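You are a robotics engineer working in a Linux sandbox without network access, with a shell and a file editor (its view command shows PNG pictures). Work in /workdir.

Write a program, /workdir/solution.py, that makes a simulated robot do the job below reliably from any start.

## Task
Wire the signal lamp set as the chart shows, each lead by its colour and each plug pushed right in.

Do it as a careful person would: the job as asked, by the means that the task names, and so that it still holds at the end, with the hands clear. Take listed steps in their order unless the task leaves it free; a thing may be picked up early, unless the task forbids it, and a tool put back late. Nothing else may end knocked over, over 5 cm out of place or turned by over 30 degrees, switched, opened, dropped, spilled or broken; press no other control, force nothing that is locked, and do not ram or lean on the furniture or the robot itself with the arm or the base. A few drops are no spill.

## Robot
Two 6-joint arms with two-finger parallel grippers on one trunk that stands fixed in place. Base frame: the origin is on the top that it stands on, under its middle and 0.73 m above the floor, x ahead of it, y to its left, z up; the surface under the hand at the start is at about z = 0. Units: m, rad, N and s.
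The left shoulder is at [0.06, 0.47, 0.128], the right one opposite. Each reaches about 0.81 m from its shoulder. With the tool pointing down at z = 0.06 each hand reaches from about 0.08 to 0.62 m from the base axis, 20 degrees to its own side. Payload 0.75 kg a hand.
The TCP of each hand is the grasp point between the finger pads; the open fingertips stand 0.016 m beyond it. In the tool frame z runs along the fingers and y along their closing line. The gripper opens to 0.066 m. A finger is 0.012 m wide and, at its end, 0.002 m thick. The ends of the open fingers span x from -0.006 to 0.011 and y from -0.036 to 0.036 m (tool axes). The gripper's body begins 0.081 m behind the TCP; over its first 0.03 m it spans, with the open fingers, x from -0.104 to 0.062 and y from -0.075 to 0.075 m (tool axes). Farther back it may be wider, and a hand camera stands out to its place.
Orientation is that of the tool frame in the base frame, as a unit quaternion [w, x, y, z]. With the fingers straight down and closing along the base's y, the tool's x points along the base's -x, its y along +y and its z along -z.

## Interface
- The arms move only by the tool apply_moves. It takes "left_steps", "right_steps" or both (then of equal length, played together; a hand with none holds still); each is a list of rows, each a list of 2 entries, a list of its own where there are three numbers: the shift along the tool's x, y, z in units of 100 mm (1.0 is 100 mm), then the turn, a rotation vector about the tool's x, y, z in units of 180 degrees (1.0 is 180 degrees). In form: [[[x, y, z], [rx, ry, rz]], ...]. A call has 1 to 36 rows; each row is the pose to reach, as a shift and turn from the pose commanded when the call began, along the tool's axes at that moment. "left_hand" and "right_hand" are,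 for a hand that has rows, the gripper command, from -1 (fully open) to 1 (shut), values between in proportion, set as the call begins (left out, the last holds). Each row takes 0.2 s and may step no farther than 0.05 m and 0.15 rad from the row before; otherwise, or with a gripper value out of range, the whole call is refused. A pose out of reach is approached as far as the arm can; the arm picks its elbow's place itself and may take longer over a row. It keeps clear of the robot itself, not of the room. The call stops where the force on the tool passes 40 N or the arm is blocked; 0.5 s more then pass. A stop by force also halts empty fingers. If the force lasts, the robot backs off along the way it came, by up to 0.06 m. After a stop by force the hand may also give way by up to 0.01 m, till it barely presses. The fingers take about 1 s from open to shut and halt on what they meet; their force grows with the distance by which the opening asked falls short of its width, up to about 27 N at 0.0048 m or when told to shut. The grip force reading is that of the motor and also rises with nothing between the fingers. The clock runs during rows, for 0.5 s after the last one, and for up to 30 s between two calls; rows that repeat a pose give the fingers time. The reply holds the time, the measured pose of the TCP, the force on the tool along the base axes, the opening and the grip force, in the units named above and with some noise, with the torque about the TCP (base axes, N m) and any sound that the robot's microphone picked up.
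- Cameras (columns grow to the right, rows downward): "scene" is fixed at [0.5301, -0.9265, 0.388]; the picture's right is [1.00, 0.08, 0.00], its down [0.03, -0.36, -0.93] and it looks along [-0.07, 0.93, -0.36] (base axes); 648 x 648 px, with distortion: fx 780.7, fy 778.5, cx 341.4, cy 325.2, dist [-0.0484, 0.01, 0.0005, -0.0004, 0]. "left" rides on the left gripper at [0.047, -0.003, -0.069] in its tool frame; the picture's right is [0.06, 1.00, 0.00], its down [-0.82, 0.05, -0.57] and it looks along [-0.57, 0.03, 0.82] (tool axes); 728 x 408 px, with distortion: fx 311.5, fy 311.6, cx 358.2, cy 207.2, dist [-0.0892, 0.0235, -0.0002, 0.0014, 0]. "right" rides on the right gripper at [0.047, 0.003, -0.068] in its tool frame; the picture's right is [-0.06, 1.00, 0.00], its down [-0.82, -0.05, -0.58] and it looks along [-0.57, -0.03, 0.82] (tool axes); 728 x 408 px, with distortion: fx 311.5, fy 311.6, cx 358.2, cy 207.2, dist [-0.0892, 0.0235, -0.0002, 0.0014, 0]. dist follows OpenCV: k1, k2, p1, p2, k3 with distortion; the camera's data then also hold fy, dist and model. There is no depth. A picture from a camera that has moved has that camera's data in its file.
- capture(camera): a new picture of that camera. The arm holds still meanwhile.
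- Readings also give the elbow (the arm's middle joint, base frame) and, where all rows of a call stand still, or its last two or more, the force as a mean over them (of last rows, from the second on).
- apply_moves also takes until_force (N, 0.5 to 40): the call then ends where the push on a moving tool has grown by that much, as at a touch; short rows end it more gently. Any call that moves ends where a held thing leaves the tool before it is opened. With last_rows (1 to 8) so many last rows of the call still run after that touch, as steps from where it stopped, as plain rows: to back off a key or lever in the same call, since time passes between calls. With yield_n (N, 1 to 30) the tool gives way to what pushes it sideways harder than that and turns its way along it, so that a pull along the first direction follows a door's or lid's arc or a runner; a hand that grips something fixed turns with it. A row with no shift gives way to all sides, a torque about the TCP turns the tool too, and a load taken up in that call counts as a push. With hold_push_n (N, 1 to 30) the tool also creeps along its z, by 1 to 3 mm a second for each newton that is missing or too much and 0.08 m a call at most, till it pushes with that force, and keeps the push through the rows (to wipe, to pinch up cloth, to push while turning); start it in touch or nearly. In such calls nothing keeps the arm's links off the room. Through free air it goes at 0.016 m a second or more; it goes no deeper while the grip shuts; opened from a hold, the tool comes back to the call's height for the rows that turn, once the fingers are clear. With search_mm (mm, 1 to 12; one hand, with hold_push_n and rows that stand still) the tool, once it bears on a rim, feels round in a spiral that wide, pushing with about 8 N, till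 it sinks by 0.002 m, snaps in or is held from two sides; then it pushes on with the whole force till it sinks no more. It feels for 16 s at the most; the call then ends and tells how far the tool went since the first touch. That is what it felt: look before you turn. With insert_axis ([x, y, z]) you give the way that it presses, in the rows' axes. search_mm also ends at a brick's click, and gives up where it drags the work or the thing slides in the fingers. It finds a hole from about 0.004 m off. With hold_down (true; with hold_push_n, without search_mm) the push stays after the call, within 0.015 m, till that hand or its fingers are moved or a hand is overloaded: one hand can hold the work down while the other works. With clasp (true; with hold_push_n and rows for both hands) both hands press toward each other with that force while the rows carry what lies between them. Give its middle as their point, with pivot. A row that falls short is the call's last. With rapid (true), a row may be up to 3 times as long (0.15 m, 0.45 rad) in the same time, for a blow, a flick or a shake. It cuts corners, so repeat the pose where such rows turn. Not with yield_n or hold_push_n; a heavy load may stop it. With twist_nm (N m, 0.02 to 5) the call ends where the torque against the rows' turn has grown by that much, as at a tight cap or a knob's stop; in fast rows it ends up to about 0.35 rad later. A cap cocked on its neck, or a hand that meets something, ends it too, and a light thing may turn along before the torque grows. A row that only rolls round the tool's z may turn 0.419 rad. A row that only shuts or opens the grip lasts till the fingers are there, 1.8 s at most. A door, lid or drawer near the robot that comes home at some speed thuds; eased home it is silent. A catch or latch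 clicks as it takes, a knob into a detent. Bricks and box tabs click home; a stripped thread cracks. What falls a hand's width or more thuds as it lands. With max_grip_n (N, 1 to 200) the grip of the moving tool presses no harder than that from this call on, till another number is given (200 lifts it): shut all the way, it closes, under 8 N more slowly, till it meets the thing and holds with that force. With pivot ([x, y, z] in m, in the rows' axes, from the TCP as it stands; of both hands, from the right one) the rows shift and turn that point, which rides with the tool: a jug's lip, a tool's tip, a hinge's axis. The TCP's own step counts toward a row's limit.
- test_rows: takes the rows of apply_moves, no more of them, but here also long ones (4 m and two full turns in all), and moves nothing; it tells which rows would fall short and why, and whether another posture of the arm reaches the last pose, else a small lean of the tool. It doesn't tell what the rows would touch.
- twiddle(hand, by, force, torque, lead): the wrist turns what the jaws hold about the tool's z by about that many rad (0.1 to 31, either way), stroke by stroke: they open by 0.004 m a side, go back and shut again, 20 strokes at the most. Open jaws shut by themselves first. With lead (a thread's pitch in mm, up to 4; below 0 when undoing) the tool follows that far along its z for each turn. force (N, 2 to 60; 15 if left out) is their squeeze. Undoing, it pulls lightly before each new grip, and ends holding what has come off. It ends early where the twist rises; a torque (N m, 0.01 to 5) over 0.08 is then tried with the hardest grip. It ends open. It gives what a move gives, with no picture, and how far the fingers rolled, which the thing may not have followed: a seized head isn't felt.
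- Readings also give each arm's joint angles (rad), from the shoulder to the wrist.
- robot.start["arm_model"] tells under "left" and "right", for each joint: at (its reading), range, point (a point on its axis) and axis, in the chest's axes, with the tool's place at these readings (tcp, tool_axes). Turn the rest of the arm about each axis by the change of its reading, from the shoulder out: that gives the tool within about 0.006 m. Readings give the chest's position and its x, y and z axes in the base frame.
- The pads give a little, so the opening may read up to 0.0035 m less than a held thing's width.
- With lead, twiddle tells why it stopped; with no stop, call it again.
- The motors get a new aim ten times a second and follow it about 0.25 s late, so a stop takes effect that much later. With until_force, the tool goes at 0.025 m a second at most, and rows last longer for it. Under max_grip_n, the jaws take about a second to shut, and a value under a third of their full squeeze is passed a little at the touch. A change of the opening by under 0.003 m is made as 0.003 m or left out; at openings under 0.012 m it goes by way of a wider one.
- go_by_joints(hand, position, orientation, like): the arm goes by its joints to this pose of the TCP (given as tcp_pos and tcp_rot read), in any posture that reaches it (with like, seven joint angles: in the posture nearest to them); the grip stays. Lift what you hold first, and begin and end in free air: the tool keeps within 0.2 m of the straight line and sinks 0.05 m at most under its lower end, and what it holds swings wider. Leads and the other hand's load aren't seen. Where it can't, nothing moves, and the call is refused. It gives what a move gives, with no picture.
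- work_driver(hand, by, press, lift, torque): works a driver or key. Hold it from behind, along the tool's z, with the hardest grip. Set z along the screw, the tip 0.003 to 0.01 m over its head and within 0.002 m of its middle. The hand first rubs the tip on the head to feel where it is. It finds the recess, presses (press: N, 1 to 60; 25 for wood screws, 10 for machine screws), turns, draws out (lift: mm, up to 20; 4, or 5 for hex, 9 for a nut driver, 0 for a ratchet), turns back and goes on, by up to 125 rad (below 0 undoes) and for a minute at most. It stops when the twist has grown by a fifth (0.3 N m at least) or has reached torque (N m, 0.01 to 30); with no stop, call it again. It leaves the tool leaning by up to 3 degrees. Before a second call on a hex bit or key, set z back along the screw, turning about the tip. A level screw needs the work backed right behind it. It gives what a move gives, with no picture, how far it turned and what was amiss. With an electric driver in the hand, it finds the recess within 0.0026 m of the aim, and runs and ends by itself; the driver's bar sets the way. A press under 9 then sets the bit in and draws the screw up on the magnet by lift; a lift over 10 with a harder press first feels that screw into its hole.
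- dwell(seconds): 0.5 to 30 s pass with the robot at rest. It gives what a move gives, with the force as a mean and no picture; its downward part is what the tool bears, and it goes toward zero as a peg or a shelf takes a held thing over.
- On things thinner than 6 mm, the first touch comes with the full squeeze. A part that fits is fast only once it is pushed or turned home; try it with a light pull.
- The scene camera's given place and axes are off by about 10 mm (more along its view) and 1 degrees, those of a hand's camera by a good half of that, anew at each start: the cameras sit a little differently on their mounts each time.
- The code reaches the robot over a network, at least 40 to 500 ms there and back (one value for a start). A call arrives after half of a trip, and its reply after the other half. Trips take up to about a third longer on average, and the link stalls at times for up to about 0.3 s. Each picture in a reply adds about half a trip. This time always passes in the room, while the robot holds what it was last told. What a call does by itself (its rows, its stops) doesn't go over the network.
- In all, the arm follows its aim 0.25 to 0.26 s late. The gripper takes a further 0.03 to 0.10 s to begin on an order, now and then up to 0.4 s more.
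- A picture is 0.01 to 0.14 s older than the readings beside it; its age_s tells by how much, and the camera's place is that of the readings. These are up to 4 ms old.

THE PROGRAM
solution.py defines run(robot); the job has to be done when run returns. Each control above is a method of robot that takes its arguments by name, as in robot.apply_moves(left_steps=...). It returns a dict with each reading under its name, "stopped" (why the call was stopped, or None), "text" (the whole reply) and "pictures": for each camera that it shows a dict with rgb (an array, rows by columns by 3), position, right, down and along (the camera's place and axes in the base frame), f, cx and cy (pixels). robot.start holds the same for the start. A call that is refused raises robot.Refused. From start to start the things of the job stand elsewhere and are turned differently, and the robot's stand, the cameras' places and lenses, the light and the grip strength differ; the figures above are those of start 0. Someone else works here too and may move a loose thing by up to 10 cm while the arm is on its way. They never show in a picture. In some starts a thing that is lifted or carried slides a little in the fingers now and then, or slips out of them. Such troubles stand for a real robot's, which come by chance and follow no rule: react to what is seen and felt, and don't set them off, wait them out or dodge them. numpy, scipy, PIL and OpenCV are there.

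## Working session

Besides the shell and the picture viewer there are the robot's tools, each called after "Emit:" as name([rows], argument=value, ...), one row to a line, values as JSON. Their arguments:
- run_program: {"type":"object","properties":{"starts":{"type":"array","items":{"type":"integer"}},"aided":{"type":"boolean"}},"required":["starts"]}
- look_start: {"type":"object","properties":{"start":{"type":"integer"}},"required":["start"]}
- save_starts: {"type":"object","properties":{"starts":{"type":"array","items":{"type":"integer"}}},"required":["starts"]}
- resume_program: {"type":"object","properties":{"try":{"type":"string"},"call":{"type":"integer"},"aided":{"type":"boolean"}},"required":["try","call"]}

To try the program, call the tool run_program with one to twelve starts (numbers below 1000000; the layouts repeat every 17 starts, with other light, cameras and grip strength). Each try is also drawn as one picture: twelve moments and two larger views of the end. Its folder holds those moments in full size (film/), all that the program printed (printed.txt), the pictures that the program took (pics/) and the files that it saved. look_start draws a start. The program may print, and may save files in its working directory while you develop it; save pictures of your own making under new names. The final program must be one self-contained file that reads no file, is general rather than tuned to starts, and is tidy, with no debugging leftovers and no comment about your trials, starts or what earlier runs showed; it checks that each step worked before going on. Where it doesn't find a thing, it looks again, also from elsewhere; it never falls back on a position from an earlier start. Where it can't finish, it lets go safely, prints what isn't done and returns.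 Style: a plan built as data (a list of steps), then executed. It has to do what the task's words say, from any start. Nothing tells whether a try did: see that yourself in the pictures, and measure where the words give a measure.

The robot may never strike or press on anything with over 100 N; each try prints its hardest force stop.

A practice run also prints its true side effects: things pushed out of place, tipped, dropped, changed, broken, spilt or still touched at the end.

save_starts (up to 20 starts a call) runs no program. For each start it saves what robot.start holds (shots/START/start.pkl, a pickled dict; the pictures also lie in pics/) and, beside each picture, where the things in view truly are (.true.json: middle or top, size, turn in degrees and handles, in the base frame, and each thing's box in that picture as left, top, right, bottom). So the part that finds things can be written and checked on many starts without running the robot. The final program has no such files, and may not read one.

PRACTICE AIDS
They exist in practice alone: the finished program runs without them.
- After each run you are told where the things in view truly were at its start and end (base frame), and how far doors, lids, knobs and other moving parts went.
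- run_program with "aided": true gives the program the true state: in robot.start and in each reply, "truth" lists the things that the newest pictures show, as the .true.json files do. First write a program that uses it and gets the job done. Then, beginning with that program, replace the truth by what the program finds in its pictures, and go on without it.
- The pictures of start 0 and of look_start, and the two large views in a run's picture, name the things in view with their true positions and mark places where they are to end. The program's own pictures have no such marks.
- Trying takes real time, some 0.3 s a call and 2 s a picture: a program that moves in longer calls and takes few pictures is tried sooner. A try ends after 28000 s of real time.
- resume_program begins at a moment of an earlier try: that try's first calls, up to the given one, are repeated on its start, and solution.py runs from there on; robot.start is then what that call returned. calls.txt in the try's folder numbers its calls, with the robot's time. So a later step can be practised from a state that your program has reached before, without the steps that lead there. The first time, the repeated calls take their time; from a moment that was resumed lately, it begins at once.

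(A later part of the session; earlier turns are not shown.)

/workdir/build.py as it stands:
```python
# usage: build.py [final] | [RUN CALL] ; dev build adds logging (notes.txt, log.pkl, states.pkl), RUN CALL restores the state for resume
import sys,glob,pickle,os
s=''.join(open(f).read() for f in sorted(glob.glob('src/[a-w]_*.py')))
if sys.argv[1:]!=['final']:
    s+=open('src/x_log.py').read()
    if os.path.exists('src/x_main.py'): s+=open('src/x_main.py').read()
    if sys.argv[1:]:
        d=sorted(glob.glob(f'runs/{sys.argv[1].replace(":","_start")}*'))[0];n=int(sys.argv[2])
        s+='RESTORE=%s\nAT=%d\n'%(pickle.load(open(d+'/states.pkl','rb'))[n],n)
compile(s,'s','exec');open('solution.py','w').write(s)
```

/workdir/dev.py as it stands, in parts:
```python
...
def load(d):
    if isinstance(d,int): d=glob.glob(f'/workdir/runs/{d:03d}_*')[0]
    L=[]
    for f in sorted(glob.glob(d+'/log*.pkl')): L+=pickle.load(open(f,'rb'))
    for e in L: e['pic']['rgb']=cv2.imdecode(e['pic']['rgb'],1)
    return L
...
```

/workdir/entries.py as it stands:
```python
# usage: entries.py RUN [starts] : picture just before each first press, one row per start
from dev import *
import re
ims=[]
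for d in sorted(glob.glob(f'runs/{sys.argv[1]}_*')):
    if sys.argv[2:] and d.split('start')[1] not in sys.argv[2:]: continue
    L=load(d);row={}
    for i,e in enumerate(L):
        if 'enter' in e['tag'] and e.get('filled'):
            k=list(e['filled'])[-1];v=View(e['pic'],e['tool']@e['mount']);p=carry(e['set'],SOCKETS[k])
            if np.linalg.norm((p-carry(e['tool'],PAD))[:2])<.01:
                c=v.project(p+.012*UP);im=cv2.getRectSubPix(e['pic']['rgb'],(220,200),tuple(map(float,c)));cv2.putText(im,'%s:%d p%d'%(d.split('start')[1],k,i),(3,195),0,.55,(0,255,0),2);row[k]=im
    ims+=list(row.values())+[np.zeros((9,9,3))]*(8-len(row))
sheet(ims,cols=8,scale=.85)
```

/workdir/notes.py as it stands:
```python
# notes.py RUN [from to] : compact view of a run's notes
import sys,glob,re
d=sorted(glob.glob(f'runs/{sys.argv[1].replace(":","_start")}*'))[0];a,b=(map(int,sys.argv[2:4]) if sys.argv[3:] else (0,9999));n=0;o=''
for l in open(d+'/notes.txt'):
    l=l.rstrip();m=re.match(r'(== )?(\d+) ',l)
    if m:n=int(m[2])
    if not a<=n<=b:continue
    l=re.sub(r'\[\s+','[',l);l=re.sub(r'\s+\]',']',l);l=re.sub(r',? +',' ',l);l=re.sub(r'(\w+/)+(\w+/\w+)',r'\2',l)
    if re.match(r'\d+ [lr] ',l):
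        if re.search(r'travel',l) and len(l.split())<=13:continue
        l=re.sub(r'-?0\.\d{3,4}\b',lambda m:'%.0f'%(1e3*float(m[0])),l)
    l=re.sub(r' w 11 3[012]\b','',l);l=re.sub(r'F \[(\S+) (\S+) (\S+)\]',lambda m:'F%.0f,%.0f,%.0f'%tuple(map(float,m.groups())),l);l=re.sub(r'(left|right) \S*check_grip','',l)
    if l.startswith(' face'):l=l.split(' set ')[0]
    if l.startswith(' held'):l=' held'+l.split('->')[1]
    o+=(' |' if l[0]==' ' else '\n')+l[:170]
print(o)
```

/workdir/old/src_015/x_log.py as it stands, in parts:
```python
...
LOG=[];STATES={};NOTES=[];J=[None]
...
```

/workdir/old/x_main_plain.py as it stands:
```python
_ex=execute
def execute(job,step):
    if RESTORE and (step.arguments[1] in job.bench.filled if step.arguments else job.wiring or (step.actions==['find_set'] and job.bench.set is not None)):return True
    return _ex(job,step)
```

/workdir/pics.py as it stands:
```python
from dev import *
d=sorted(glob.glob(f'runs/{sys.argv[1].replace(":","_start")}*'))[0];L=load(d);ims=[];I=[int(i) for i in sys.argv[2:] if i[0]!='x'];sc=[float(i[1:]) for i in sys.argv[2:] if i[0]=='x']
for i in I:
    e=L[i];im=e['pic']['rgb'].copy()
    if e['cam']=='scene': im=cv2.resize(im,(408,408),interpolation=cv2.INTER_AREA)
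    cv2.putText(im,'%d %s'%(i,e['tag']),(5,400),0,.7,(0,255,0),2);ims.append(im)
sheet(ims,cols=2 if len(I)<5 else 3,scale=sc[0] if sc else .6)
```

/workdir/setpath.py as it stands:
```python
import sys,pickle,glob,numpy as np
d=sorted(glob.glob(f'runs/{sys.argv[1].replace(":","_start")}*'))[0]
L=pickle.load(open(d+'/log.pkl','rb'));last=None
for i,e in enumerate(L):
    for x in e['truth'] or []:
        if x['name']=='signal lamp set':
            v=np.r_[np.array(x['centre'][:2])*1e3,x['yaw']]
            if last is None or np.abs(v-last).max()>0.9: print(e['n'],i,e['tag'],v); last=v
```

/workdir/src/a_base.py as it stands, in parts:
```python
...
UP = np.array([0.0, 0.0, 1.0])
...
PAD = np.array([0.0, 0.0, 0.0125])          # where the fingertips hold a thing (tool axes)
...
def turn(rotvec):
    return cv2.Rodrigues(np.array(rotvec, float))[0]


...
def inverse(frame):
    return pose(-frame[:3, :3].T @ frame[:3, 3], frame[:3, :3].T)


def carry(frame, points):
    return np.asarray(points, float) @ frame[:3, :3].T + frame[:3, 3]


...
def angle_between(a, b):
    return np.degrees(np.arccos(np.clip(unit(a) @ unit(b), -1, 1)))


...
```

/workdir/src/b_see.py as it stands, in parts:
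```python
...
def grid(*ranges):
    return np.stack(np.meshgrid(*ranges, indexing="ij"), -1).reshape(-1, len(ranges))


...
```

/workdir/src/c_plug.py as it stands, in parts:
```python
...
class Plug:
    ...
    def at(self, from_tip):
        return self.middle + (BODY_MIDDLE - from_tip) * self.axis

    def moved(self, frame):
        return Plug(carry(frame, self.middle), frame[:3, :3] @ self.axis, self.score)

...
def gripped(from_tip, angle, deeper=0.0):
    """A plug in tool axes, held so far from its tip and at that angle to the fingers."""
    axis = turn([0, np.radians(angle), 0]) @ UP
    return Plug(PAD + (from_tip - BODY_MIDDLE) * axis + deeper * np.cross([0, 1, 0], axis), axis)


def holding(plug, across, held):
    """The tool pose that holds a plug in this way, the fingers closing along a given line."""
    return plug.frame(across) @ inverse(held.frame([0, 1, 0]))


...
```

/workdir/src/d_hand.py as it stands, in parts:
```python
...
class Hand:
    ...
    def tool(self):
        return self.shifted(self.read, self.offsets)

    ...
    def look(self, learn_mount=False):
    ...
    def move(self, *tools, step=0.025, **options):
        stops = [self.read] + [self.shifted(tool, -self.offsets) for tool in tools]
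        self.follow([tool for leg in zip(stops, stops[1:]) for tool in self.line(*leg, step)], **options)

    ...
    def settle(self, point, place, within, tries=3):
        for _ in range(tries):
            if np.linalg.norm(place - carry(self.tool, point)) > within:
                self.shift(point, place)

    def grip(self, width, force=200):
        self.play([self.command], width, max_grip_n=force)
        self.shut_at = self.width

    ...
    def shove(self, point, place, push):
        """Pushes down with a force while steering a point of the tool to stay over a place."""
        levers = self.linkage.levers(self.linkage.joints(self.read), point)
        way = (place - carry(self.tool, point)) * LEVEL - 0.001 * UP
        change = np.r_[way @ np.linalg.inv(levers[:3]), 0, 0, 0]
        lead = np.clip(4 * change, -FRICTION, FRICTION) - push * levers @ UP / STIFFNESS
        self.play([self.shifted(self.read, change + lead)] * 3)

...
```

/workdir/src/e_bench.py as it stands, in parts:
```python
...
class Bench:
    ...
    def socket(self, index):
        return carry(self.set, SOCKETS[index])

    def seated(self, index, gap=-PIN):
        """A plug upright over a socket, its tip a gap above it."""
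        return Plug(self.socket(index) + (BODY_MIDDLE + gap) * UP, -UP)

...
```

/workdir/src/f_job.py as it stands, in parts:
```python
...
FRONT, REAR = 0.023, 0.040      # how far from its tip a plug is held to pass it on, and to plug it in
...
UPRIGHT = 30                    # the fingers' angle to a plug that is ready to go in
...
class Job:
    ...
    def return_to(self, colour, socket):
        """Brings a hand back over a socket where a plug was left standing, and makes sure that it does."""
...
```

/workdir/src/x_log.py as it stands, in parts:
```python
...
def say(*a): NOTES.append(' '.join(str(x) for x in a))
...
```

View /workdir/v/a.png

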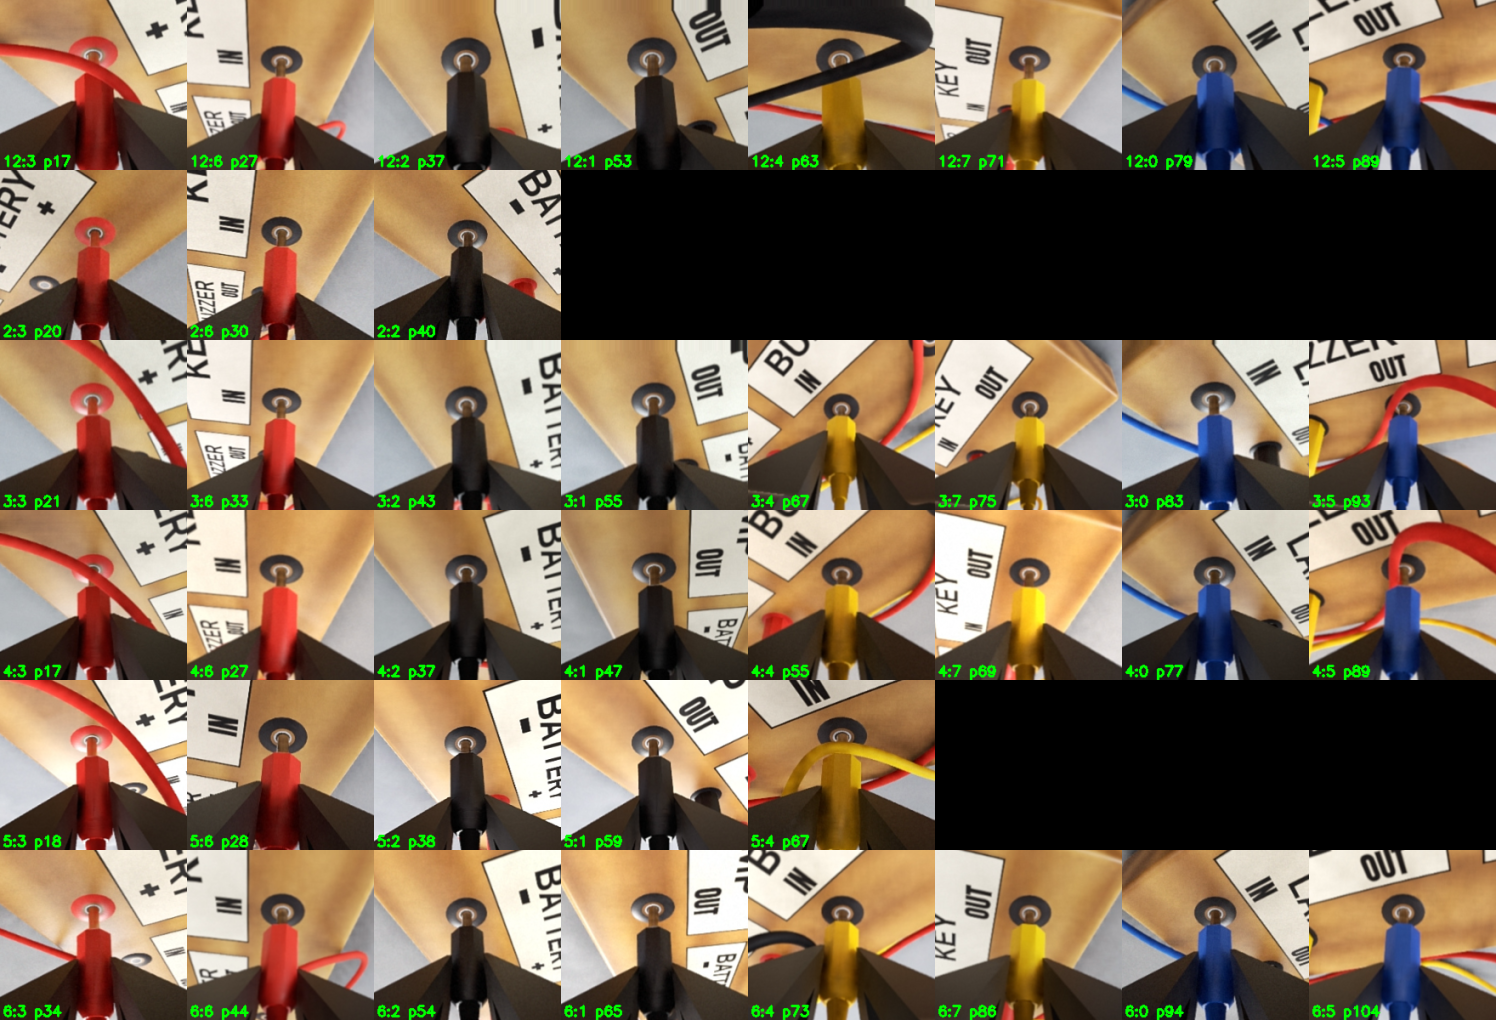

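```bash
cd /workdir
cat > src/x_main.py <<'E'
def main(robot):
    job=Job(robot);b=job.bench;s=4
    hand=job.return_to('yellow',s)
    p=b.seated(s,-.015)
    hand.move(holding(p,hand.tool[:3,1],gripped(REAR+.004,UPRIGHT)),step=.008,width=.022)
    hand.settle(PAD,p.at(REAR),.002,tries=2)
    hand.grip(0)
    hand.held=p.moved(inverse(hand.tool));pt=hand.held.at(REAR)
    for f in (-1,-3,-5,-7,-9,-12,-15,-18):
        hand.shove(pt,b.socket(s),f)
        hand.look();say([(x['centre'],x.get('tilt')) for x in LOG[-1]['truth'] if x['name'] in('yellow plug','signal lamp set')])
        if carry(hand.tool,pt)[2]>p.at(REAR)[2]+.012:break
E
python build.py 024:5 324
```

```text
(no output)
```

Emit:
resume_program(try="024_start5", call=324, aided=true)

```text
start 5: the program ran to its end; ended at 695 s after 23 calls; force stops 0; side effects: sg yellow lead a is still touched; picture: runs/025_start5/film.png
truly, at the start (base frame, m): red lead middle [0.506, -0.294, 0.012]; red plug middle [0.624, -0.304, 0.015], turned 99.0 degrees; red plug middle [0.615, -0.249, 0.015], turned 98.0 degrees; yellow lead middle [0.431, 0.342, 0.012]; yellow plug middle [0.549, 0.332, 0.015], turned 99.0 degrees; yellow plug middle [0.54, 0.387, 0.015], turned 98.0 degrees; blue lead middle [0.547, -0.399, 0.012]; blue plug middle [0.665, -0.409, 0.015], turned 99.0 degrees; blue plug middle [0.656, -0.354, 0.015], turned 98.0 degrees; black lead middle [0.422, 0.23, 0.012]; black plug middle [0.54, 0.219, 0.015], turned 99.0 degrees; black plug middle [0.532, 0.274, 0.015], turned 98.0 degrees; wiring chart middle [0.211, -0.088, 0.133], turned 89.0 degrees; signal lamp set middle [0.458, -0.033, 0.049], turned 99.0 degrees; signal project board middle [0.542, -0.02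, 0.005], turned 99.0 degrees
truly, at the end (base frame, m): red lead middle [0.494, 0.015, 0.065]; red plug middle [0.482, 0.102, 0.049], turned -115.0 degrees; red plug middle [0.507, -0.043, 0.05], turned -7.0 degrees; yellow lead middle [0.521, 0.085, 0.043]; yellow plug middle [0.499, 0.006, 0.052], turned -114.0 degrees; yellow plug middle [0.547, 0.272, 0.015], turned -10.0 degrees; blue lead middle [0.547, -0.399, 0.012]; blue plug middle [0.665, -0.409, 0.015], turned 99.0 degrees; blue plug middle [0.656, -0.354, 0.015], turned 98.0 degrees; black lead middle [0.467, -0.088, 0.117]; black plug middle [0.516, -0.091, 0.049], turned 175.0 degrees; black plug middle [0.524, -0.14, 0.049], turned -160.0 degrees; signal lamp set middle [0.454, -0.027, 0.049], turned 100.0 degrees; signal project board middle [0.542, -0.02, 0.005], turned 99.0 degrees; wiring chart middle [0.211, -0.088, 0.133], turned 89.0 degrees
home {1, 2, 3, 6} filled 5 pics 11
```

```bash
cd /workdir && python notes.py 025 | cut -c1-200; python pics.py 025 2 3 10 x0.7
```

```text
325 PIC 0 left __init__/__init__
326 PIC 1 right __init__/__init__
327 l return_to/travel 11 [502 18 104] F1,-2,2 w 32 0
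328 PIC 2 left return_to
329 l 7 [501 19 71] F0,-1,2 w 22 0
330 l settle/shift 7 [501 19 67] F-4,4,-0 w 22 0 | off [-0.6 -0.5 0.8]
331 l grip 1 [502 18 68] F-2,1,0 w 12 31
332 l shove 3 [502 18 68] F-2,3,0 w 12 31 | -1N [0. 0.1 25.]
333 PIC 3 left
[([0.499 0.006 0.051] 1) ([0.547 0.273 0.015] 90) ([0.454 -0.027 0.049] 0)]
334 l shove 3 [502 19 68] F-0,2,-0 w 12 31 | -3N [-0.2 0.3 25.]
335 PIC 4 left
[([0.499 0.006 0.051] 1) ([0.547 0.272 0.015] 90) ([0.454 -0.027 0.049] 0)]
336 l shove 3 [502 18 68] F-3,4,-2 w 12 31 | -5N [-0.3 0.2 24.9]
337 PIC 5 left
[([0.499 0.006 0.051] 1) ([0.547 0.272 0.015] 90) ([0.454 -0.027 0.049] 0)]
338 l shove 3 [502 18 69] F-7,8,-7 w 12 31 | -7N [-0.2 0.2 25.8]
339 PIC 6 left
[([0.499 0.006 0.052] 1) ([0.547 0.272 0.015] 90) ([0.454 -0.027 0.049] 0)]
340 l shove 3 [502 19 69] F-0,1,-8 w 12 31 | -9N [-0.2 0.5 26.]
341 PIC 7 left
[([0.499 0.006 0.052] 0) ([0.547 0.272 0.015] 90) ([0.454 -0.027 0.049] 0)]
342 l shove 3 [502 19 69] F0,0,-9 w 12 31 | -12N [0. 0.4 26.]
343 PIC 8 left
[([0.499 0.006 0.052] 1) ([0.547 0.272 0.015] 90) ([0.454 -0.027 0.049] 0)]
344 l shove 3 [502 18 69] F-3,2,-12 w 12 31 | -15N [0.1 0.3 26.]
345 PIC 9 left
[([0.499 0.006 0.052] 1) ([0.547 0.272 0.015] 90) ([0.454 -0.027 0.049] 0)]
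346 l shove 3 [502 18 69] F1,-0,-13 w 12 31 | -18N [0.2 0.2 26.]
347 PIC 10 left
[([0.499 0.006 0.052] 1) ([0.547 0.272 0.015] 90) ([0.454 -0.027 0.049] 0)]
```

View /workdir/v/a.png

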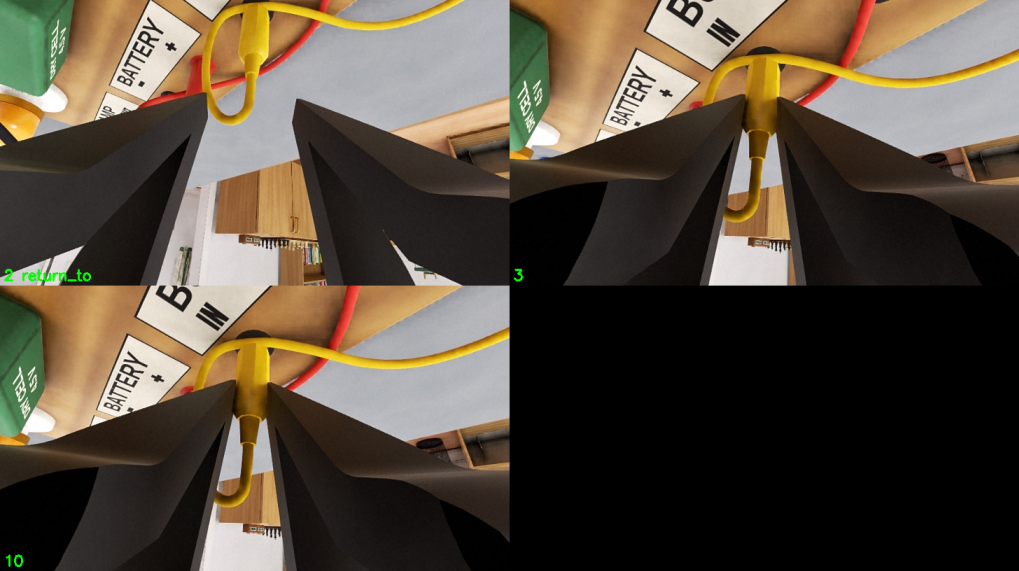

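```bash
cd /workdir && cp old/x_main_plain.py src/x_main.py && cat > t_angle.py <<'E'
# per grip: true angle (from true tilts) against the logged estimates
from dev import *
import re
def grips(run):
  for d in sorted(glob.glob(f'runs/{run}_*')):
    L=load(d);cur=[];col=None
    for l in open(d+'/notes.txt'):
        w=l.split()
        if w[0]=='==' and len(w)>3: col=w[3]
        if len(w)>2 and w[1]=='PIC': i=int(w[2])
        if len(w)>2 and w[2].endswith('grip') and w[1]!='PIC' and cur: yield d,cur;cur=[]
        if w[0]=='held':
            m=[list(map(float,x)) for x in re.findall(r'([-\d.]+)@(-?\d+) d([-\d.]+) s([\d.]+)',l)]
            e=L[i];p=gripped(m[1][0]/1e3,m[1][1],m[1][2]/1e3).moved(e['tool'])
            T=[x for x in e['truth'] if x['name']==col+' plug']
            if T: t=min(T,key=lambda x:np.linalg.norm(x['centre']-p.middle));cur.append(dict(i=i,e=e,col=col,before=m[0],after=m[1],tilt=t['tilt'],centre=t['centre']))
def true_angle(g):
    best=[]
    for th,ro in grid(np.arange(10,110,.5),[-2,0,2]):
        ax=turn([np.radians(ro),0,0])@gripped(.03,th).axis
        r=[min(a,180-a)-x['tilt'] for x in g for a in [angle_between(x['e']['tool'][:3,:3]@ax,-UP)]]
        best.append((np.sum(np.minimum(np.square(r),25))+.3*ro**2+.01*(th-g[0]['after'][1])**2,th,np.std(r)))
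    return min(best)[1:]
if __name__=='__main__':
  for d,g in grips(sys.argv[1]):
    if any('enter' in x['e']['tag'] for x in g):
        th,sd=true_angle(g);print(d[14:],g[0]['col'],g[0]['i'],'true %.0f(%.1f) prior %.0f:'%(th,sd,g[0]['before'][1]),' '.join('%+.0f/%.2f'%(x['after'][1]-th,x['after'][3]) for x in g[:7]))
E
python t_angle.py 024
```

```text
12 red 14 true 36(0.9) prior 27: +0/0.96 +0/0.96 +0/0.96 -10/0.74
12 red 24 true 35(0.1) prior 31: +1/0.98 +1/0.98 +1/0.98 -6/0.83
12 black 34 true 31(0.4) prior 30: +0/1.00 +0/0.98 +0/0.98 -4/0.89
12 black 48 true 34(0.4) prior 30: +0/1.00 +0/0.96 +0/0.94 -0/0.92 -2/0.93 -2/0.93
12 yellow 60 true 30(0.2) prior 30: +0/1.00 +0/0.98 +0/0.96 -2/0.78
12 yellow 68 true 38(0.5) prior 27: +0/1.00 +0/0.98 +0/0.98 -5/0.88
12 blue 76 true 20(1.6) prior 25: -2/1.00 +2/0.93 +4/0.89 -4/0.95
12 blue 86 true 30(0.1) prior 30: +2/1.00 +2/1.00 +2/1.00 +2/1.00
2 red 15 true 31(0.4) prior 30: +0/1.00 -2/1.00 -2/0.97 +3/0.93 +0/0.97 -6/0.94
2 red 27 true 32(0.2) prior 30: +1/1.00 +0/0.98 +0/0.95 +0/0.95
2 black 37 true 28(0.2) prior 30: +0/0.95 +0/0.95 +0/0.95 -12/0.95
3 red 16 true 36(0.3) prior 26: -0/1.00 -0/1.00 -0/0.95 -0/0.95 -0/1.00 -8/0.95
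3 red 28 true 36(0.3) prior 30: +2/1.00 +0/0.95 +2/0.95 +2/0.95 +2/0.95 -2/0.82
3 black 40 true 29(0.3) prior 30: +0/0.88 +0/0.98 +0/0.97 -1/0.95
3 black 52 true 34(0.6) prior 30: +2/0.87 +1/0.83 +1/0.79 -3/0.82
3 yellow 60 true 16(0.3) prior 24: +0/1.00 +0/1.00 +0/1.00 +4/0.84 +0/1.00 -2/0.91 +0/1.00
3 yellow 72 true 23(0.2) prior 24: +0/1.00 +0/0.97 +0/0.97 +0/0.97
3 blue 80 true 38(0.9) prior 26: +0/1.00 +2/0.91 +2/0.91 -6/0.91
3 blue 90 true 23(0.4) prior 30: +2/1.00 +2/1.00 +2/1.00 +2/1.00
4 red 14 true 36(0.3) prior 28: +0/0.96 +0/0.96 +0/0.96 -8/0.74
4 red 24 true 34(0.5) prior 30: +2/1.00 +2/1.00 +2/1.00 -10/0.79
4 black 34 true 29(0.4) prior 30: +1/1.00 +1/1.00 +1/1.00 -7/0.90
4 black 44 true 36(0.2) prior 31: +2/0.98 +2/0.98 +2/0.98 -6/0.87
4 yellow 52 true 26(0.3) prior 26: +0/1.00 +0/1.00 +0/0.97 -4/0.87
4 yellow 66 true 30(0.3) prior 26: +0/1.00 +0/1.00 +0/1.00 -4/0.90
4 blue 74 true 29(0.6) prior 26: +0/1.00 +0/0.98 +0/0.95 -7/0.90
4 blue 84 true 34(0.2) prior 30: +2/0.93 +0/0.92 +0/0.92 +0/0.87 +0/0.92 +0/0.92
5 red 13 true 36(0.3) prior 26: +0/1.00 +0/1.00 +0/1.00 +0/0.98 +0/1.00 -10/1.00
5 red 25 true 33(0.2) prior 30: +0/0.91 -1/1.00 +0/0.96 +0/0.96
5 black 35 true 30(0.4) prior 30: +0/1.00 +0/0.98 -1/0.96 -1/0.96
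5 black 54 true 30(0.2) prior 30: +0/1.00 +0/1.00 +0/1.00 +0/1.00 +1/0.97 -6/0.97
5 yellow 64 true 36(0.2) prior 27: +1/1.00 +1/1.00 +1/1.00 -7/0.80
6 red 15 true 39(0.4) prior 28: +1/0.96 -5/0.96 -3/0.94 -4/0.92 -8/0.89 -10/0.93 -7/0.91
6 red 41 true 33(0.3) prior 31: +1/1.00 +1/1.00 +1/1.00 +1/1.00
6 black 51 true 26(0.3) prior 30: +0/1.00 +0/1.00 +2/0.95 -4/0.90
6 black 62 true 36(0.2) prior 30: +2/0.98 +2/0.98 +2/0.98 -6/0.93
6 yellow 70 true 30(0.5) prior 26: +0/1.00 +0/1.00 +2/0.95 +4/0.80
6 yellow 83 true 28(0.1) prior 26: +1/1.00 +1/1.00 +1/1.00 -3/0.85
6 blue 91 true 27(0.3) prior 27: +0/1.00 +1/0.95 +2/0.95 -7/0.92
6 blue 101 true 30(0.2) prior 30: +2/0.98 +2/0.93 +2/0.93 +2/0.93
```

```bash
cd /workdir && python notes.py 024:5 171 219 | cut -c1-170; echo; python notes.py 024:4 247 265| cut -c1-170;echo; python notes.py 024:6 333 346| cut -c1-170
```

```text
171 r park/travel 22 [416 -412 218] F4,0,1 w 24 0
== 171 pick black 1
172 PIC 39 scene seek/scene | black [120 175 16] h76 s0.83
173 l board_views/travel 14 [502 195 208] F-6,4,-2 w 66 0
174 PIC 40 left seek/board_views | face 99/7 [0.6 -0.2 -1.7] | black [116 172 16] h93 s0.75 | pick left 0.023 q [-23. 27. 39. -27. 75. 68.] lean -8
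175 l pick/travel 19 [560 187 85] F1,-1,1 w 32 0
176 PIC 41 left pick
!! the black plug is not where it was seen
177 l recover 4 [558 190 123] F-5,3,-2 w 32 0
178 l park/travel 24 [406 424 221] F4,-1,1 w 32 0
179 r recover 3 [415 -412 218] F5,0,2 w 24 0
180 l overlook/travel 15 [382 174 231] F-4,4,-3 w 32 0
181 PIC 42 left recover/overlook
182 l overlook/travel 7 [435 152 236] F-5,4,-2 w 32 0
183 PIC 43 left recover/overlook | face 208/9 [-0.8 0.6 0.7]
== 183 pick black 1
184 PIC 44 scene seek/scene | black [118 175 16] h83 s0.63
185 l board_views/travel 11 [498 198 208] F-6,4,-3 w 66 0
186 PIC 45 left seek/board_views | face 99/5 [0.1 -0.1 -1.4] | black [116 172 16] h93 s0.61
187 l board_views/travel 5 [501 195 208] F-3,2,-2 w 66 0
188 PIC 46 left seek/board_views | face 105/8 [0.3 0. -0.7] | black [352 -532 15] h1 s0.60
189 l board_views/travel 11 [510 288 206] F8,-3,2 w 66 0
190 PIC 47 left seek/board_views | black [116 173 16] h91 s0.62
191 l park/travel 12 [407 421 217] F3,-1,2 w 66 0
192 r board_views/travel 12 [578 -308 186] F-8,-3,-4 w 66 0
193 PIC 48 right seek/board_views
194 r park/travel 12 [419 -413 218] F4,2,2 w 66 0
195 l board_views/travel 16 [503 138 179] F-7,5,-2 w 66 0
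196 PIC 49 left seek/board_views | face 90/3 [-0. -0.5 0.2] | black [118 174 16] h89 s0.55 | pick left 0.023 q [-23. 26. 37. -27. 77. 70.] lean -8
197 l pick/travel 18 [559 192 83] F2,-0,2 w 32 0
198 PIC 50 left pick | black [117 172 16] h89 s0.45
199 l pick/pinch 6 [553 172 50] F1,-0,2 w 32 0
200 l settle/shift 7 [555 170 42] F-2,1,1 w 32 0 | off [2.3 -0.7 1.7]
201 l settle/shift 7 [551 171 38] F2,-1,-2 w 32 0 | off [-2.4 -0.4 -2.2]
202 l pick/pinch 4 [552 170 32] F7,-3,3 w 23 0
203 l pinch/shove 3 [552 0.17 32] F-7,2,4 w 23 0 | 3N [-0.5 -1. 4.]
204 l pinch/grip 1 [554 172 32] F-5,2,4
205 l pick 5 [553 174 93] F-0,-0,-2
206 PIC 51  | held 24.0@118 d-1.1 s0.69 | face 48/0 [-0.5 -0.9 0.6] | grip True err [-1.3 2.7 1.3] tilt 94/87 z0.078 tip [121.2 207.7 81.5]
== 206 make_upright black 1
207 l hand_over/bring 28 [566 -58 138] F9,-6,-4
208 PIC 52  | held 23.1@111 d-1.8 s0.79 | grip False err [0.2 3.1 2.3] tilt 21/21 z0.133 tip [95.3 -51.4 108.7]
209 r make_upright/hand_over 29 [555 -121 177] F0,0,2 w 45 0
210 PIC 53 right make_upright/hand_over | face 70/25 [-1.1 1.5 -2.3]
211 r make_upright/hand_over 5 [554 -95 161] F-9,-5,-1 w 45 0
212 r settle/shift 7 [555 -91 156] F-8,-5,-2 w 45 0 | off [1.3 -0.6 0.6]
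213 r settle/shift 7 [554 -90 154] F6,2,2 w 45 0 | off [0.3 -0.5 -1.8]
214 r settle/shift 7 [553 -90 154] F-1,-0,-2 w 45 0 | off [-0.9 0.4 -1.5]
215 r hand_over/grip 1 [554 -89 154] F7,3,0
216 l let_go/grip 1 [566 -58 138] F9,-6,-4 w 40 0
217 l make_upright/hand_over 8 [533 26 135] F12,-13,-4 w 40 0
218 l park/travel 34 [403 433 218] F4,0,1 w 40 0
219 PIC 54  | held 37.6@30 d5.5 s1.00 | face 97/10 [-4.6 5.1 0.2] | grip True err [-0.4 2.1 2.4] tilt 21/21 z0.133 tip [97.5 -59.9 108.8]
== 219 plug_in black 1


247 l park/travel 20 [413 419 217] F5,-1,2 w 20 0
== 247 pick yellow 7
248 PIC 56 scene seek/scene | yellow [135 214 16] h75 s0.88
249 l board_views/travel 14 [522 243 209] F-8,3,-4 w 66 0
250 PIC 57 left seek/board_views | yellow [132 213 15] h76 s0.93 | pick left 0.04 q [-31. 29. 39. 14. 84. 70.] lean 0
251 l pick/travel 28 [547 215 84] F-6,4,1 w 32 0
252 PIC 58 left pick | yellow [132 213 12] h77 s0.99
253 l pick/pinch 6 [0.55 227 46] F6,-4,0 w 32 0
254 l settle/shift 7 [551 226 41] F-2,2,-0 w 32 0 | off [2.1 -0.4 3.3]
255 l settle/shift 7 [548 230 34] F2,-1,1 w 32 0 | off [-1.5 2.9 -3.3]
256 l pick/pinch 5 [548 225 26] F2,-2,6 w 23 0
257 l pinch/shove 3 [548 225 26] F-6,4,2 w 23 1 | 3N [-1.3 -2.2 0.9]
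258 l pinch/grip 1 [548 224 26] F-1,1,5 w 11 34
259 l pick 5 [547 224 93] F0,-0,-2
260 PIC 59  | held 42.3@78 d1.1 s0.94 | grip False err [-0.2 -0. -0.2] tilt 93/90 z0.082 tip [138.6 242.6 83.3]
== 260 make_upright yellow 7
261 l lay_down/travel 36 [552 226 172] F11,-5,2 w 11 33
262 l lay_down/travel 14 [558 224 61] F1,-1,2 w 11 33
263 l make_upright/lay_down 7 [558 228 32] F1,-0,2 w 11 33
264 l let_go/grip 1 [556 228 28] F-4,2,1 w 32 0
265 l make_upright/lay_down 6 [555 230 110] F0,-0,-3 w 32 0
!! the plug sat badly in the fingers


333 PIC 74 scene seek/scene | yellow [132 223 15] h73 s0.73
334 l board_views/travel 15 [504 162 193] F-6,5,-3 w 66 0
335 PIC 75 left seek/board_views | yellow [133 227 15] h72 s0.92 | pick left 0.04 q [-34. 31. 44. 10. 63. 71.] lean 16
336 l pick/travel 28 [566 155 86] F1,-1,2 w 32 0
337 PIC 76 left pick | yellow [134 226 13] h73 s0.97
338 l pick/pinch 6 [571 151 42] F-8,5,0 w 32 0
339 l settle/shift 7 [574 152 38] F-5,3,0 w 32 0 | off [1.2 -1.2 2.]
340 l settle/shift 7 [571 154 32] F-1,1,0 w 32 0 | off [-1.5 0.8 -4.3]
341 l pick/pinch 4 [573 153 28] F2,-1,9 w 23 2
342 l pinch/shove 3 [572 153 28] F-6,5,3 w 22 0 | 3N [-0.5 0.6 4.1]
343 l pinch/grip 1 [571 154 27] F-6,4,2 w 11 33
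344 l pick 5 [568 154 90] F-0,1,-3 w 11 33
345 PIC 77  | held 39.7@89 d-0.3 s0.96 | grip False err [-0.4 -0.3 1.4] tilt 94/90 z0.078 tip [136.5 255.7 81.5]
== 345 make_upright yellow 7
346 l lay_down/travel 36 [550 209 181] F5,-3,0 w 11 33
```

```bash
cd /workdir && python pics.py 024:5 40 41 42 50 52 53 x0.65; sed -n 1,256p src/a_base.py
```

```text
from collections import namedtuple

import cv2
import numpy as np
from scipy import ndimage
from scipy.spatial.transform import Rotation

UP = np.array([0.0, 0.0, 1.0])
LEVEL = np.array([1.0, 1.0, 0.0])
PAD = np.array([0.0, 0.0, 0.0125])          # where the fingertips hold a thing (tool axes)


class Trouble(Exception):
    """A step did not work out."""


def cheapest(options):
    """Of (cost, choice) pairs, the choice with the least finite cost, else None."""
    cost, choice = min(options, key=lambda option: option[0], default=(np.inf, None))
    return choice if np.isfinite(cost) else None


def thriftiest(options, more):
    """The least (cost, choice) once more(choice) is added, which is worked out only where it matters."""
    best = (np.inf, None)
    for cost, choice in sorted(options, key=lambda option: option[0]):
        if cost < best[0]:
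            best = min(best, (cost + more(choice), choice), key=lambda option: option[0])
    return best


# ---------------------------------------------------------------- geometry

def unit(v):
    v = np.asarray(v, float)
    return v / np.maximum(np.linalg.norm(v, axis=-1, keepdims=True), 1e-12)


def turn(rotvec):
    return cv2.Rodrigues(np.array(rotvec, float))[0]


def turn_of(matrix):
    return Rotation.from_matrix(matrix[:3, :3]).as_rotvec()


def pose(place=(0, 0, 0), axes=None):
    frame = np.eye(4)
    frame[:3, 3] = place
    if axes is not None:
        frame[:3, :3] = axes
    return frame


def inverse(frame):
    return pose(-frame[:3, :3].T @ frame[:3, 3], frame[:3, :3].T)


def carry(frame, points):
    return np.asarray(points, float) @ frame[:3, :3].T + frame[:3, 3]


def nudge(change, about=(0, 0, 0)):
    """The motion that turns by change[3:] about a point and shifts by change[:3]."""
    axes = turn(change[3:])
    return pose(np.add(about, change[:3]) - axes @ about, axes)


def aim(heading, tilt, roll=0.0):
    """Tool axes: fingers tilted from straight down toward a heading, camera below (degrees)."""
    heading, tilt, roll = np.radians([heading, tilt, roll])
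    return turn([0, 0, heading]) @ turn([0, np.pi - tilt, 0]) @ turn([0, 0, roll])


def put(point, place, axes):
    """The tool pose with these axes that has a point of the tool at a place."""
    return pose(np.asarray(place) - axes @ point, axes)


def heading_of(v):
    return np.degrees(np.arctan2(v[1], v[0]))


def angle_between(a, b):
    return np.degrees(np.arccos(np.clip(unit(a) @ unit(b), -1, 1)))


def wrap(degrees):
    return (degrees + 180) % 360 - 180


# -------------------------------------------------------------- kinematics

class Linkage:
    """An arm's joints: swing, upper arm's rise, elbow, forearm roll, wrist bend, tool roll."""

    LOW = np.radians([-170, 5, 16, -170, 16, -170])
    HIGH = np.radians([170, 170, 160, 170, 120, 170])

    def __init__(self, model, chest):
        points = np.array(model["point"])
        self.shoulder = points[1] + chest
        self.upper = np.linalg.norm(points[3] - points[1])
        self.fore = np.linalg.norm(points[5] - points[3])
        self.hand = np.linalg.norm(np.array(model["tcp"]) - points[5])

    def links(self, q):
        """Elbow, wrist and tool pose at these joint angles."""
        axes = turn([0, 0, q[0]]) @ turn([0, -q[1], 0])
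        elbow = self.shoulder + self.upper * axes[:, 0]
        axes = axes @ turn([0, q[2], 0])
        wrist = elbow + self.fore * axes[:, 0]
        axes = axes @ turn([q[3], 0, 0]) @ turn([0, q[4], 0]) @ turn([q[5], 0, 0])
        tool = pose(wrist + self.hand * axes[:, 0], axes @ turn([0, np.pi / 2, 0]))
        return elbow, wrist, tool

    def tool(self, q):
        return self.links(q)[2]

    def joints(self, tool):
        """Joint angles for a tool pose; the elbow comes out straight where it is too far."""
        reach = tool[:3, 3] - self.hand * tool[:3, 2] - self.shoulder
        span = np.linalg.norm(reach)
        cosine = (span ** 2 - self.upper ** 2 - self.fore ** 2) / (2 * self.upper * self.fore)
        elbow = np.arccos(np.clip(cosine, -1, 1))
        rise = np.arcsin(reach[2] / span) + np.arctan2(
            self.fore * np.sin(elbow), self.upper + self.fore * np.cos(elbow))
        swing = np.arctan2(reach[1], reach[0])
        forearm = turn([0, 0, swing]) @ turn([0, elbow - rise, 0])
        w = forearm.T @ tool[:3, :3] @ turn([0, -np.pi / 2, 0])
        return np.array([swing, rise, elbow, np.arctan2(w[1, 0], -w[2, 0]),
                         np.arccos(np.clip(w[0, 0], -1, 1)), np.arctan2(w[0, 1], w[0, 2])])

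    def slack(self, tool):
        """Degrees left to the nearest joint limit; negative where the pose is out of reach."""
        q = self.joints(tool)
        return np.degrees(min(np.min(q - self.LOW), np.min(self.HIGH - q)))

    def levers(self, q, point=PAD):
        """How a point of the tool moves with each joint, a row for each."""
        place = carry(self.tool(q), point)
        return np.array([carry(self.tool(q + step), point) - place for step in np.eye(6) * 1e-5]) / 1e-5

    def drawn_in(self, tool):
        """The pose, shifted level toward the shoulder as far as it lies beyond an easy reach."""
        reach = tool[:3, 3] - self.hand * tool[:3, 2] - self.shoulder
        level = np.sqrt((0.985 * (self.upper + self.fore)) ** 2 - reach[2] ** 2)
        return pose(reach * LEVEL * min(level / np.hypot(*reach[:2]) - 1, 0)) @ tool

    def between(self, first, last, share):
        """A pose on the way by the joints, no lower than the straight way would be."""
        q = (1 - share) * self.joints(first) + share * self.joints(last)
        tool = self.tool(q)
        sag = (1 - share) * first[2, 3] + share * last[2, 3] - tool[2, 3]
        q[1] += max(sag, 0) / np.hypot(*(tool[:3, 3] - self.shoulder)[:2])
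        return self.tool(q)


# ---------------------------------------------------------------- pictures

def camera_pose(picture):
    axes = np.column_stack([picture["right"], picture["down"], picture["along"]])
    return pose(picture["position"], Rotation.from_matrix(axes).as_matrix())


class View:
    """A picture with its lens, and the camera's pose in the frame that is worked in."""

    def __init__(self, picture, frame=None):
        self.rgb = np.asarray(picture["rgb"], np.float32)
        self.focal = np.array([picture["f"], picture.get("fy", picture["f"])])
        self.centre = np.array([picture["cx"], picture["cy"]])
        self.dist = np.array(picture.get("dist", np.zeros(5)), float)
        self.frame = camera_pose(picture) if frame is None else frame
        self.clear = np.ones(self.rgb.shape[:2], np.float32)

    def project(self, points, frame=None):
        p = carry(inverse(self.frame if frame is None else frame), points)
        depth = np.maximum(p[..., 2], 1e-4)
        x, y = p[..., 0] / depth, p[..., 1] / depth
        r2 = np.minimum(x * x + y * y, 3.0)
        k1, k2, p1, p2, k3 = self.dist
        radial = 1 + r2 * (k1 + r2 * (k2 + r2 * k3))
        xc, yc = np.clip(x, -2, 2), np.clip(y, -2, 2)
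        bent = np.stack([x * radial + 2 * p1 * xc * yc + p2 * (r2 + 2 * xc * xc),
                         y * radial + 2 * p2 * xc * yc + p1 * (r2 + 2 * yc * yc)], -1)
        return bent * self.focal + self.centre

    def at_height(self, pixels, height):
        """Where the rays through some pixels reach a height."""
        flat = (np.asarray(pixels, float).reshape(-1, 1, 2) - self.centre) / self.focal
        xy = cv2.undistortPoints(flat, np.eye(3), self.dist).reshape(-1, 2)
        rays, eye = np.column_stack([xy, np.ones(len(xy))]) @ self.frame[:3, :3].T, self.frame[:3, 3]
        return eye + rays * (height - eye[2]) / rays[:, 2:]


def sample(image, pixels):
    """Values of an image at pixels (any shape, x and y last); zero outside it."""
    flat = np.clip(pixels, -9, 9999).reshape(-1, 2).astype(np.float32)
    padded = np.zeros((-(-len(flat) // 1024) * 1024, 2), np.float32)
    padded[:len(flat)] = flat
    values = cv2.remap(image, padded.reshape(-1, 1024, 2), None, cv2.INTER_LINEAR)
    return values.reshape(len(padded), -1)[:len(flat)].reshape(pixels.shape[:-1] + image.shape[2:])


def blur(image, sigma):
    return cv2.GaussianBlur(image, (0, 0), sigma)


def ramp(value, low, high):
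    return np.clip((value - low) / (high - low), 0, 1).astype(np.float32)


def fit_outline(field, clear, outline, start, spread, reaches, contrast, now=None):
    """Moves a model till its outline lies on the edges where a field falls off.

    outline(parameters) gives pixels on the outline and their outward normals. Returns the
    parameters and, for each point, whether it is in view and whether it lies on an edge.
    """
    start, spread = np.array(start, float), np.array(spread, float)
    now = start if now is None else now
    for reach in reaches:
        points, normals = outline(now)
        offsets = np.arange(-reach - 1.5, reach + 1.6, 0.5)
        probes = points[:, None] + offsets[:, None] * normals[:, None]
        values = field(probes)
        free = sample(clear, probes) > 0.99
        fall = (values[:, :-4] - values[:, 4:]) * (free[:, :-4] & free[:, 4:])
        offsets = offsets[2:-2]
        peaks = (fall[:, 1:-1] >= fall[:, :-2]) & (fall[:, 1:-1] >= fall[:, 2:])
        appeal = np.minimum(fall[:, 1:-1], 3 * contrast) * np.exp(-0.7 * (offsets[1:-1] / reach) ** 2)
        best = np.argmax(appeal * peaks, axis=1) + 1
        rows = np.arange(len(points))
        before, peak, after = fall[rows, best - 1], fall[rows, best], fall[rows, best + 1]
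        fine = np.clip((after - before) / np.maximum(2 * peak - before - after, 1e-6), -1, 1) / 4
        edges = points + (offsets[best] + fine)[:, None] * normals
        trust = ramp(peak, 0.4 * contrast, contrast) * peaks[rows, best - 1]
        slopes = np.column_stack([
            np.sum((outline(now + step)[0] - points) * normals, 1) / 0.01
            for step in np.diag(spread * 0.01)])
        gaps = np.sum((edges - points) * normals, 1)
        change = np.zeros(len(now))
        for _ in range(4):
            weight = trust / (1 + ((gaps - slopes @ change) / (0.3 * reach)) ** 2)
            change = np.linalg.solve(slopes.T @ (slopes * weight[:, None]) + np.eye(len(now)),
                                     slopes.T @ (weight * gaps) + (start - now) / spread)
        now = now + change * spread
    on_edge = (trust > 0.5) & (np.abs(gaps - slopes @ change) < 1.2)
    return now, free.all(axis=1), on_edge


def sideways(first, second):
    """Unit normals on the left of the picture's steps from first to second."""
    step = unit(second - first)
    return np.stack([step[..., 1], -step[..., 0]], -1)
```

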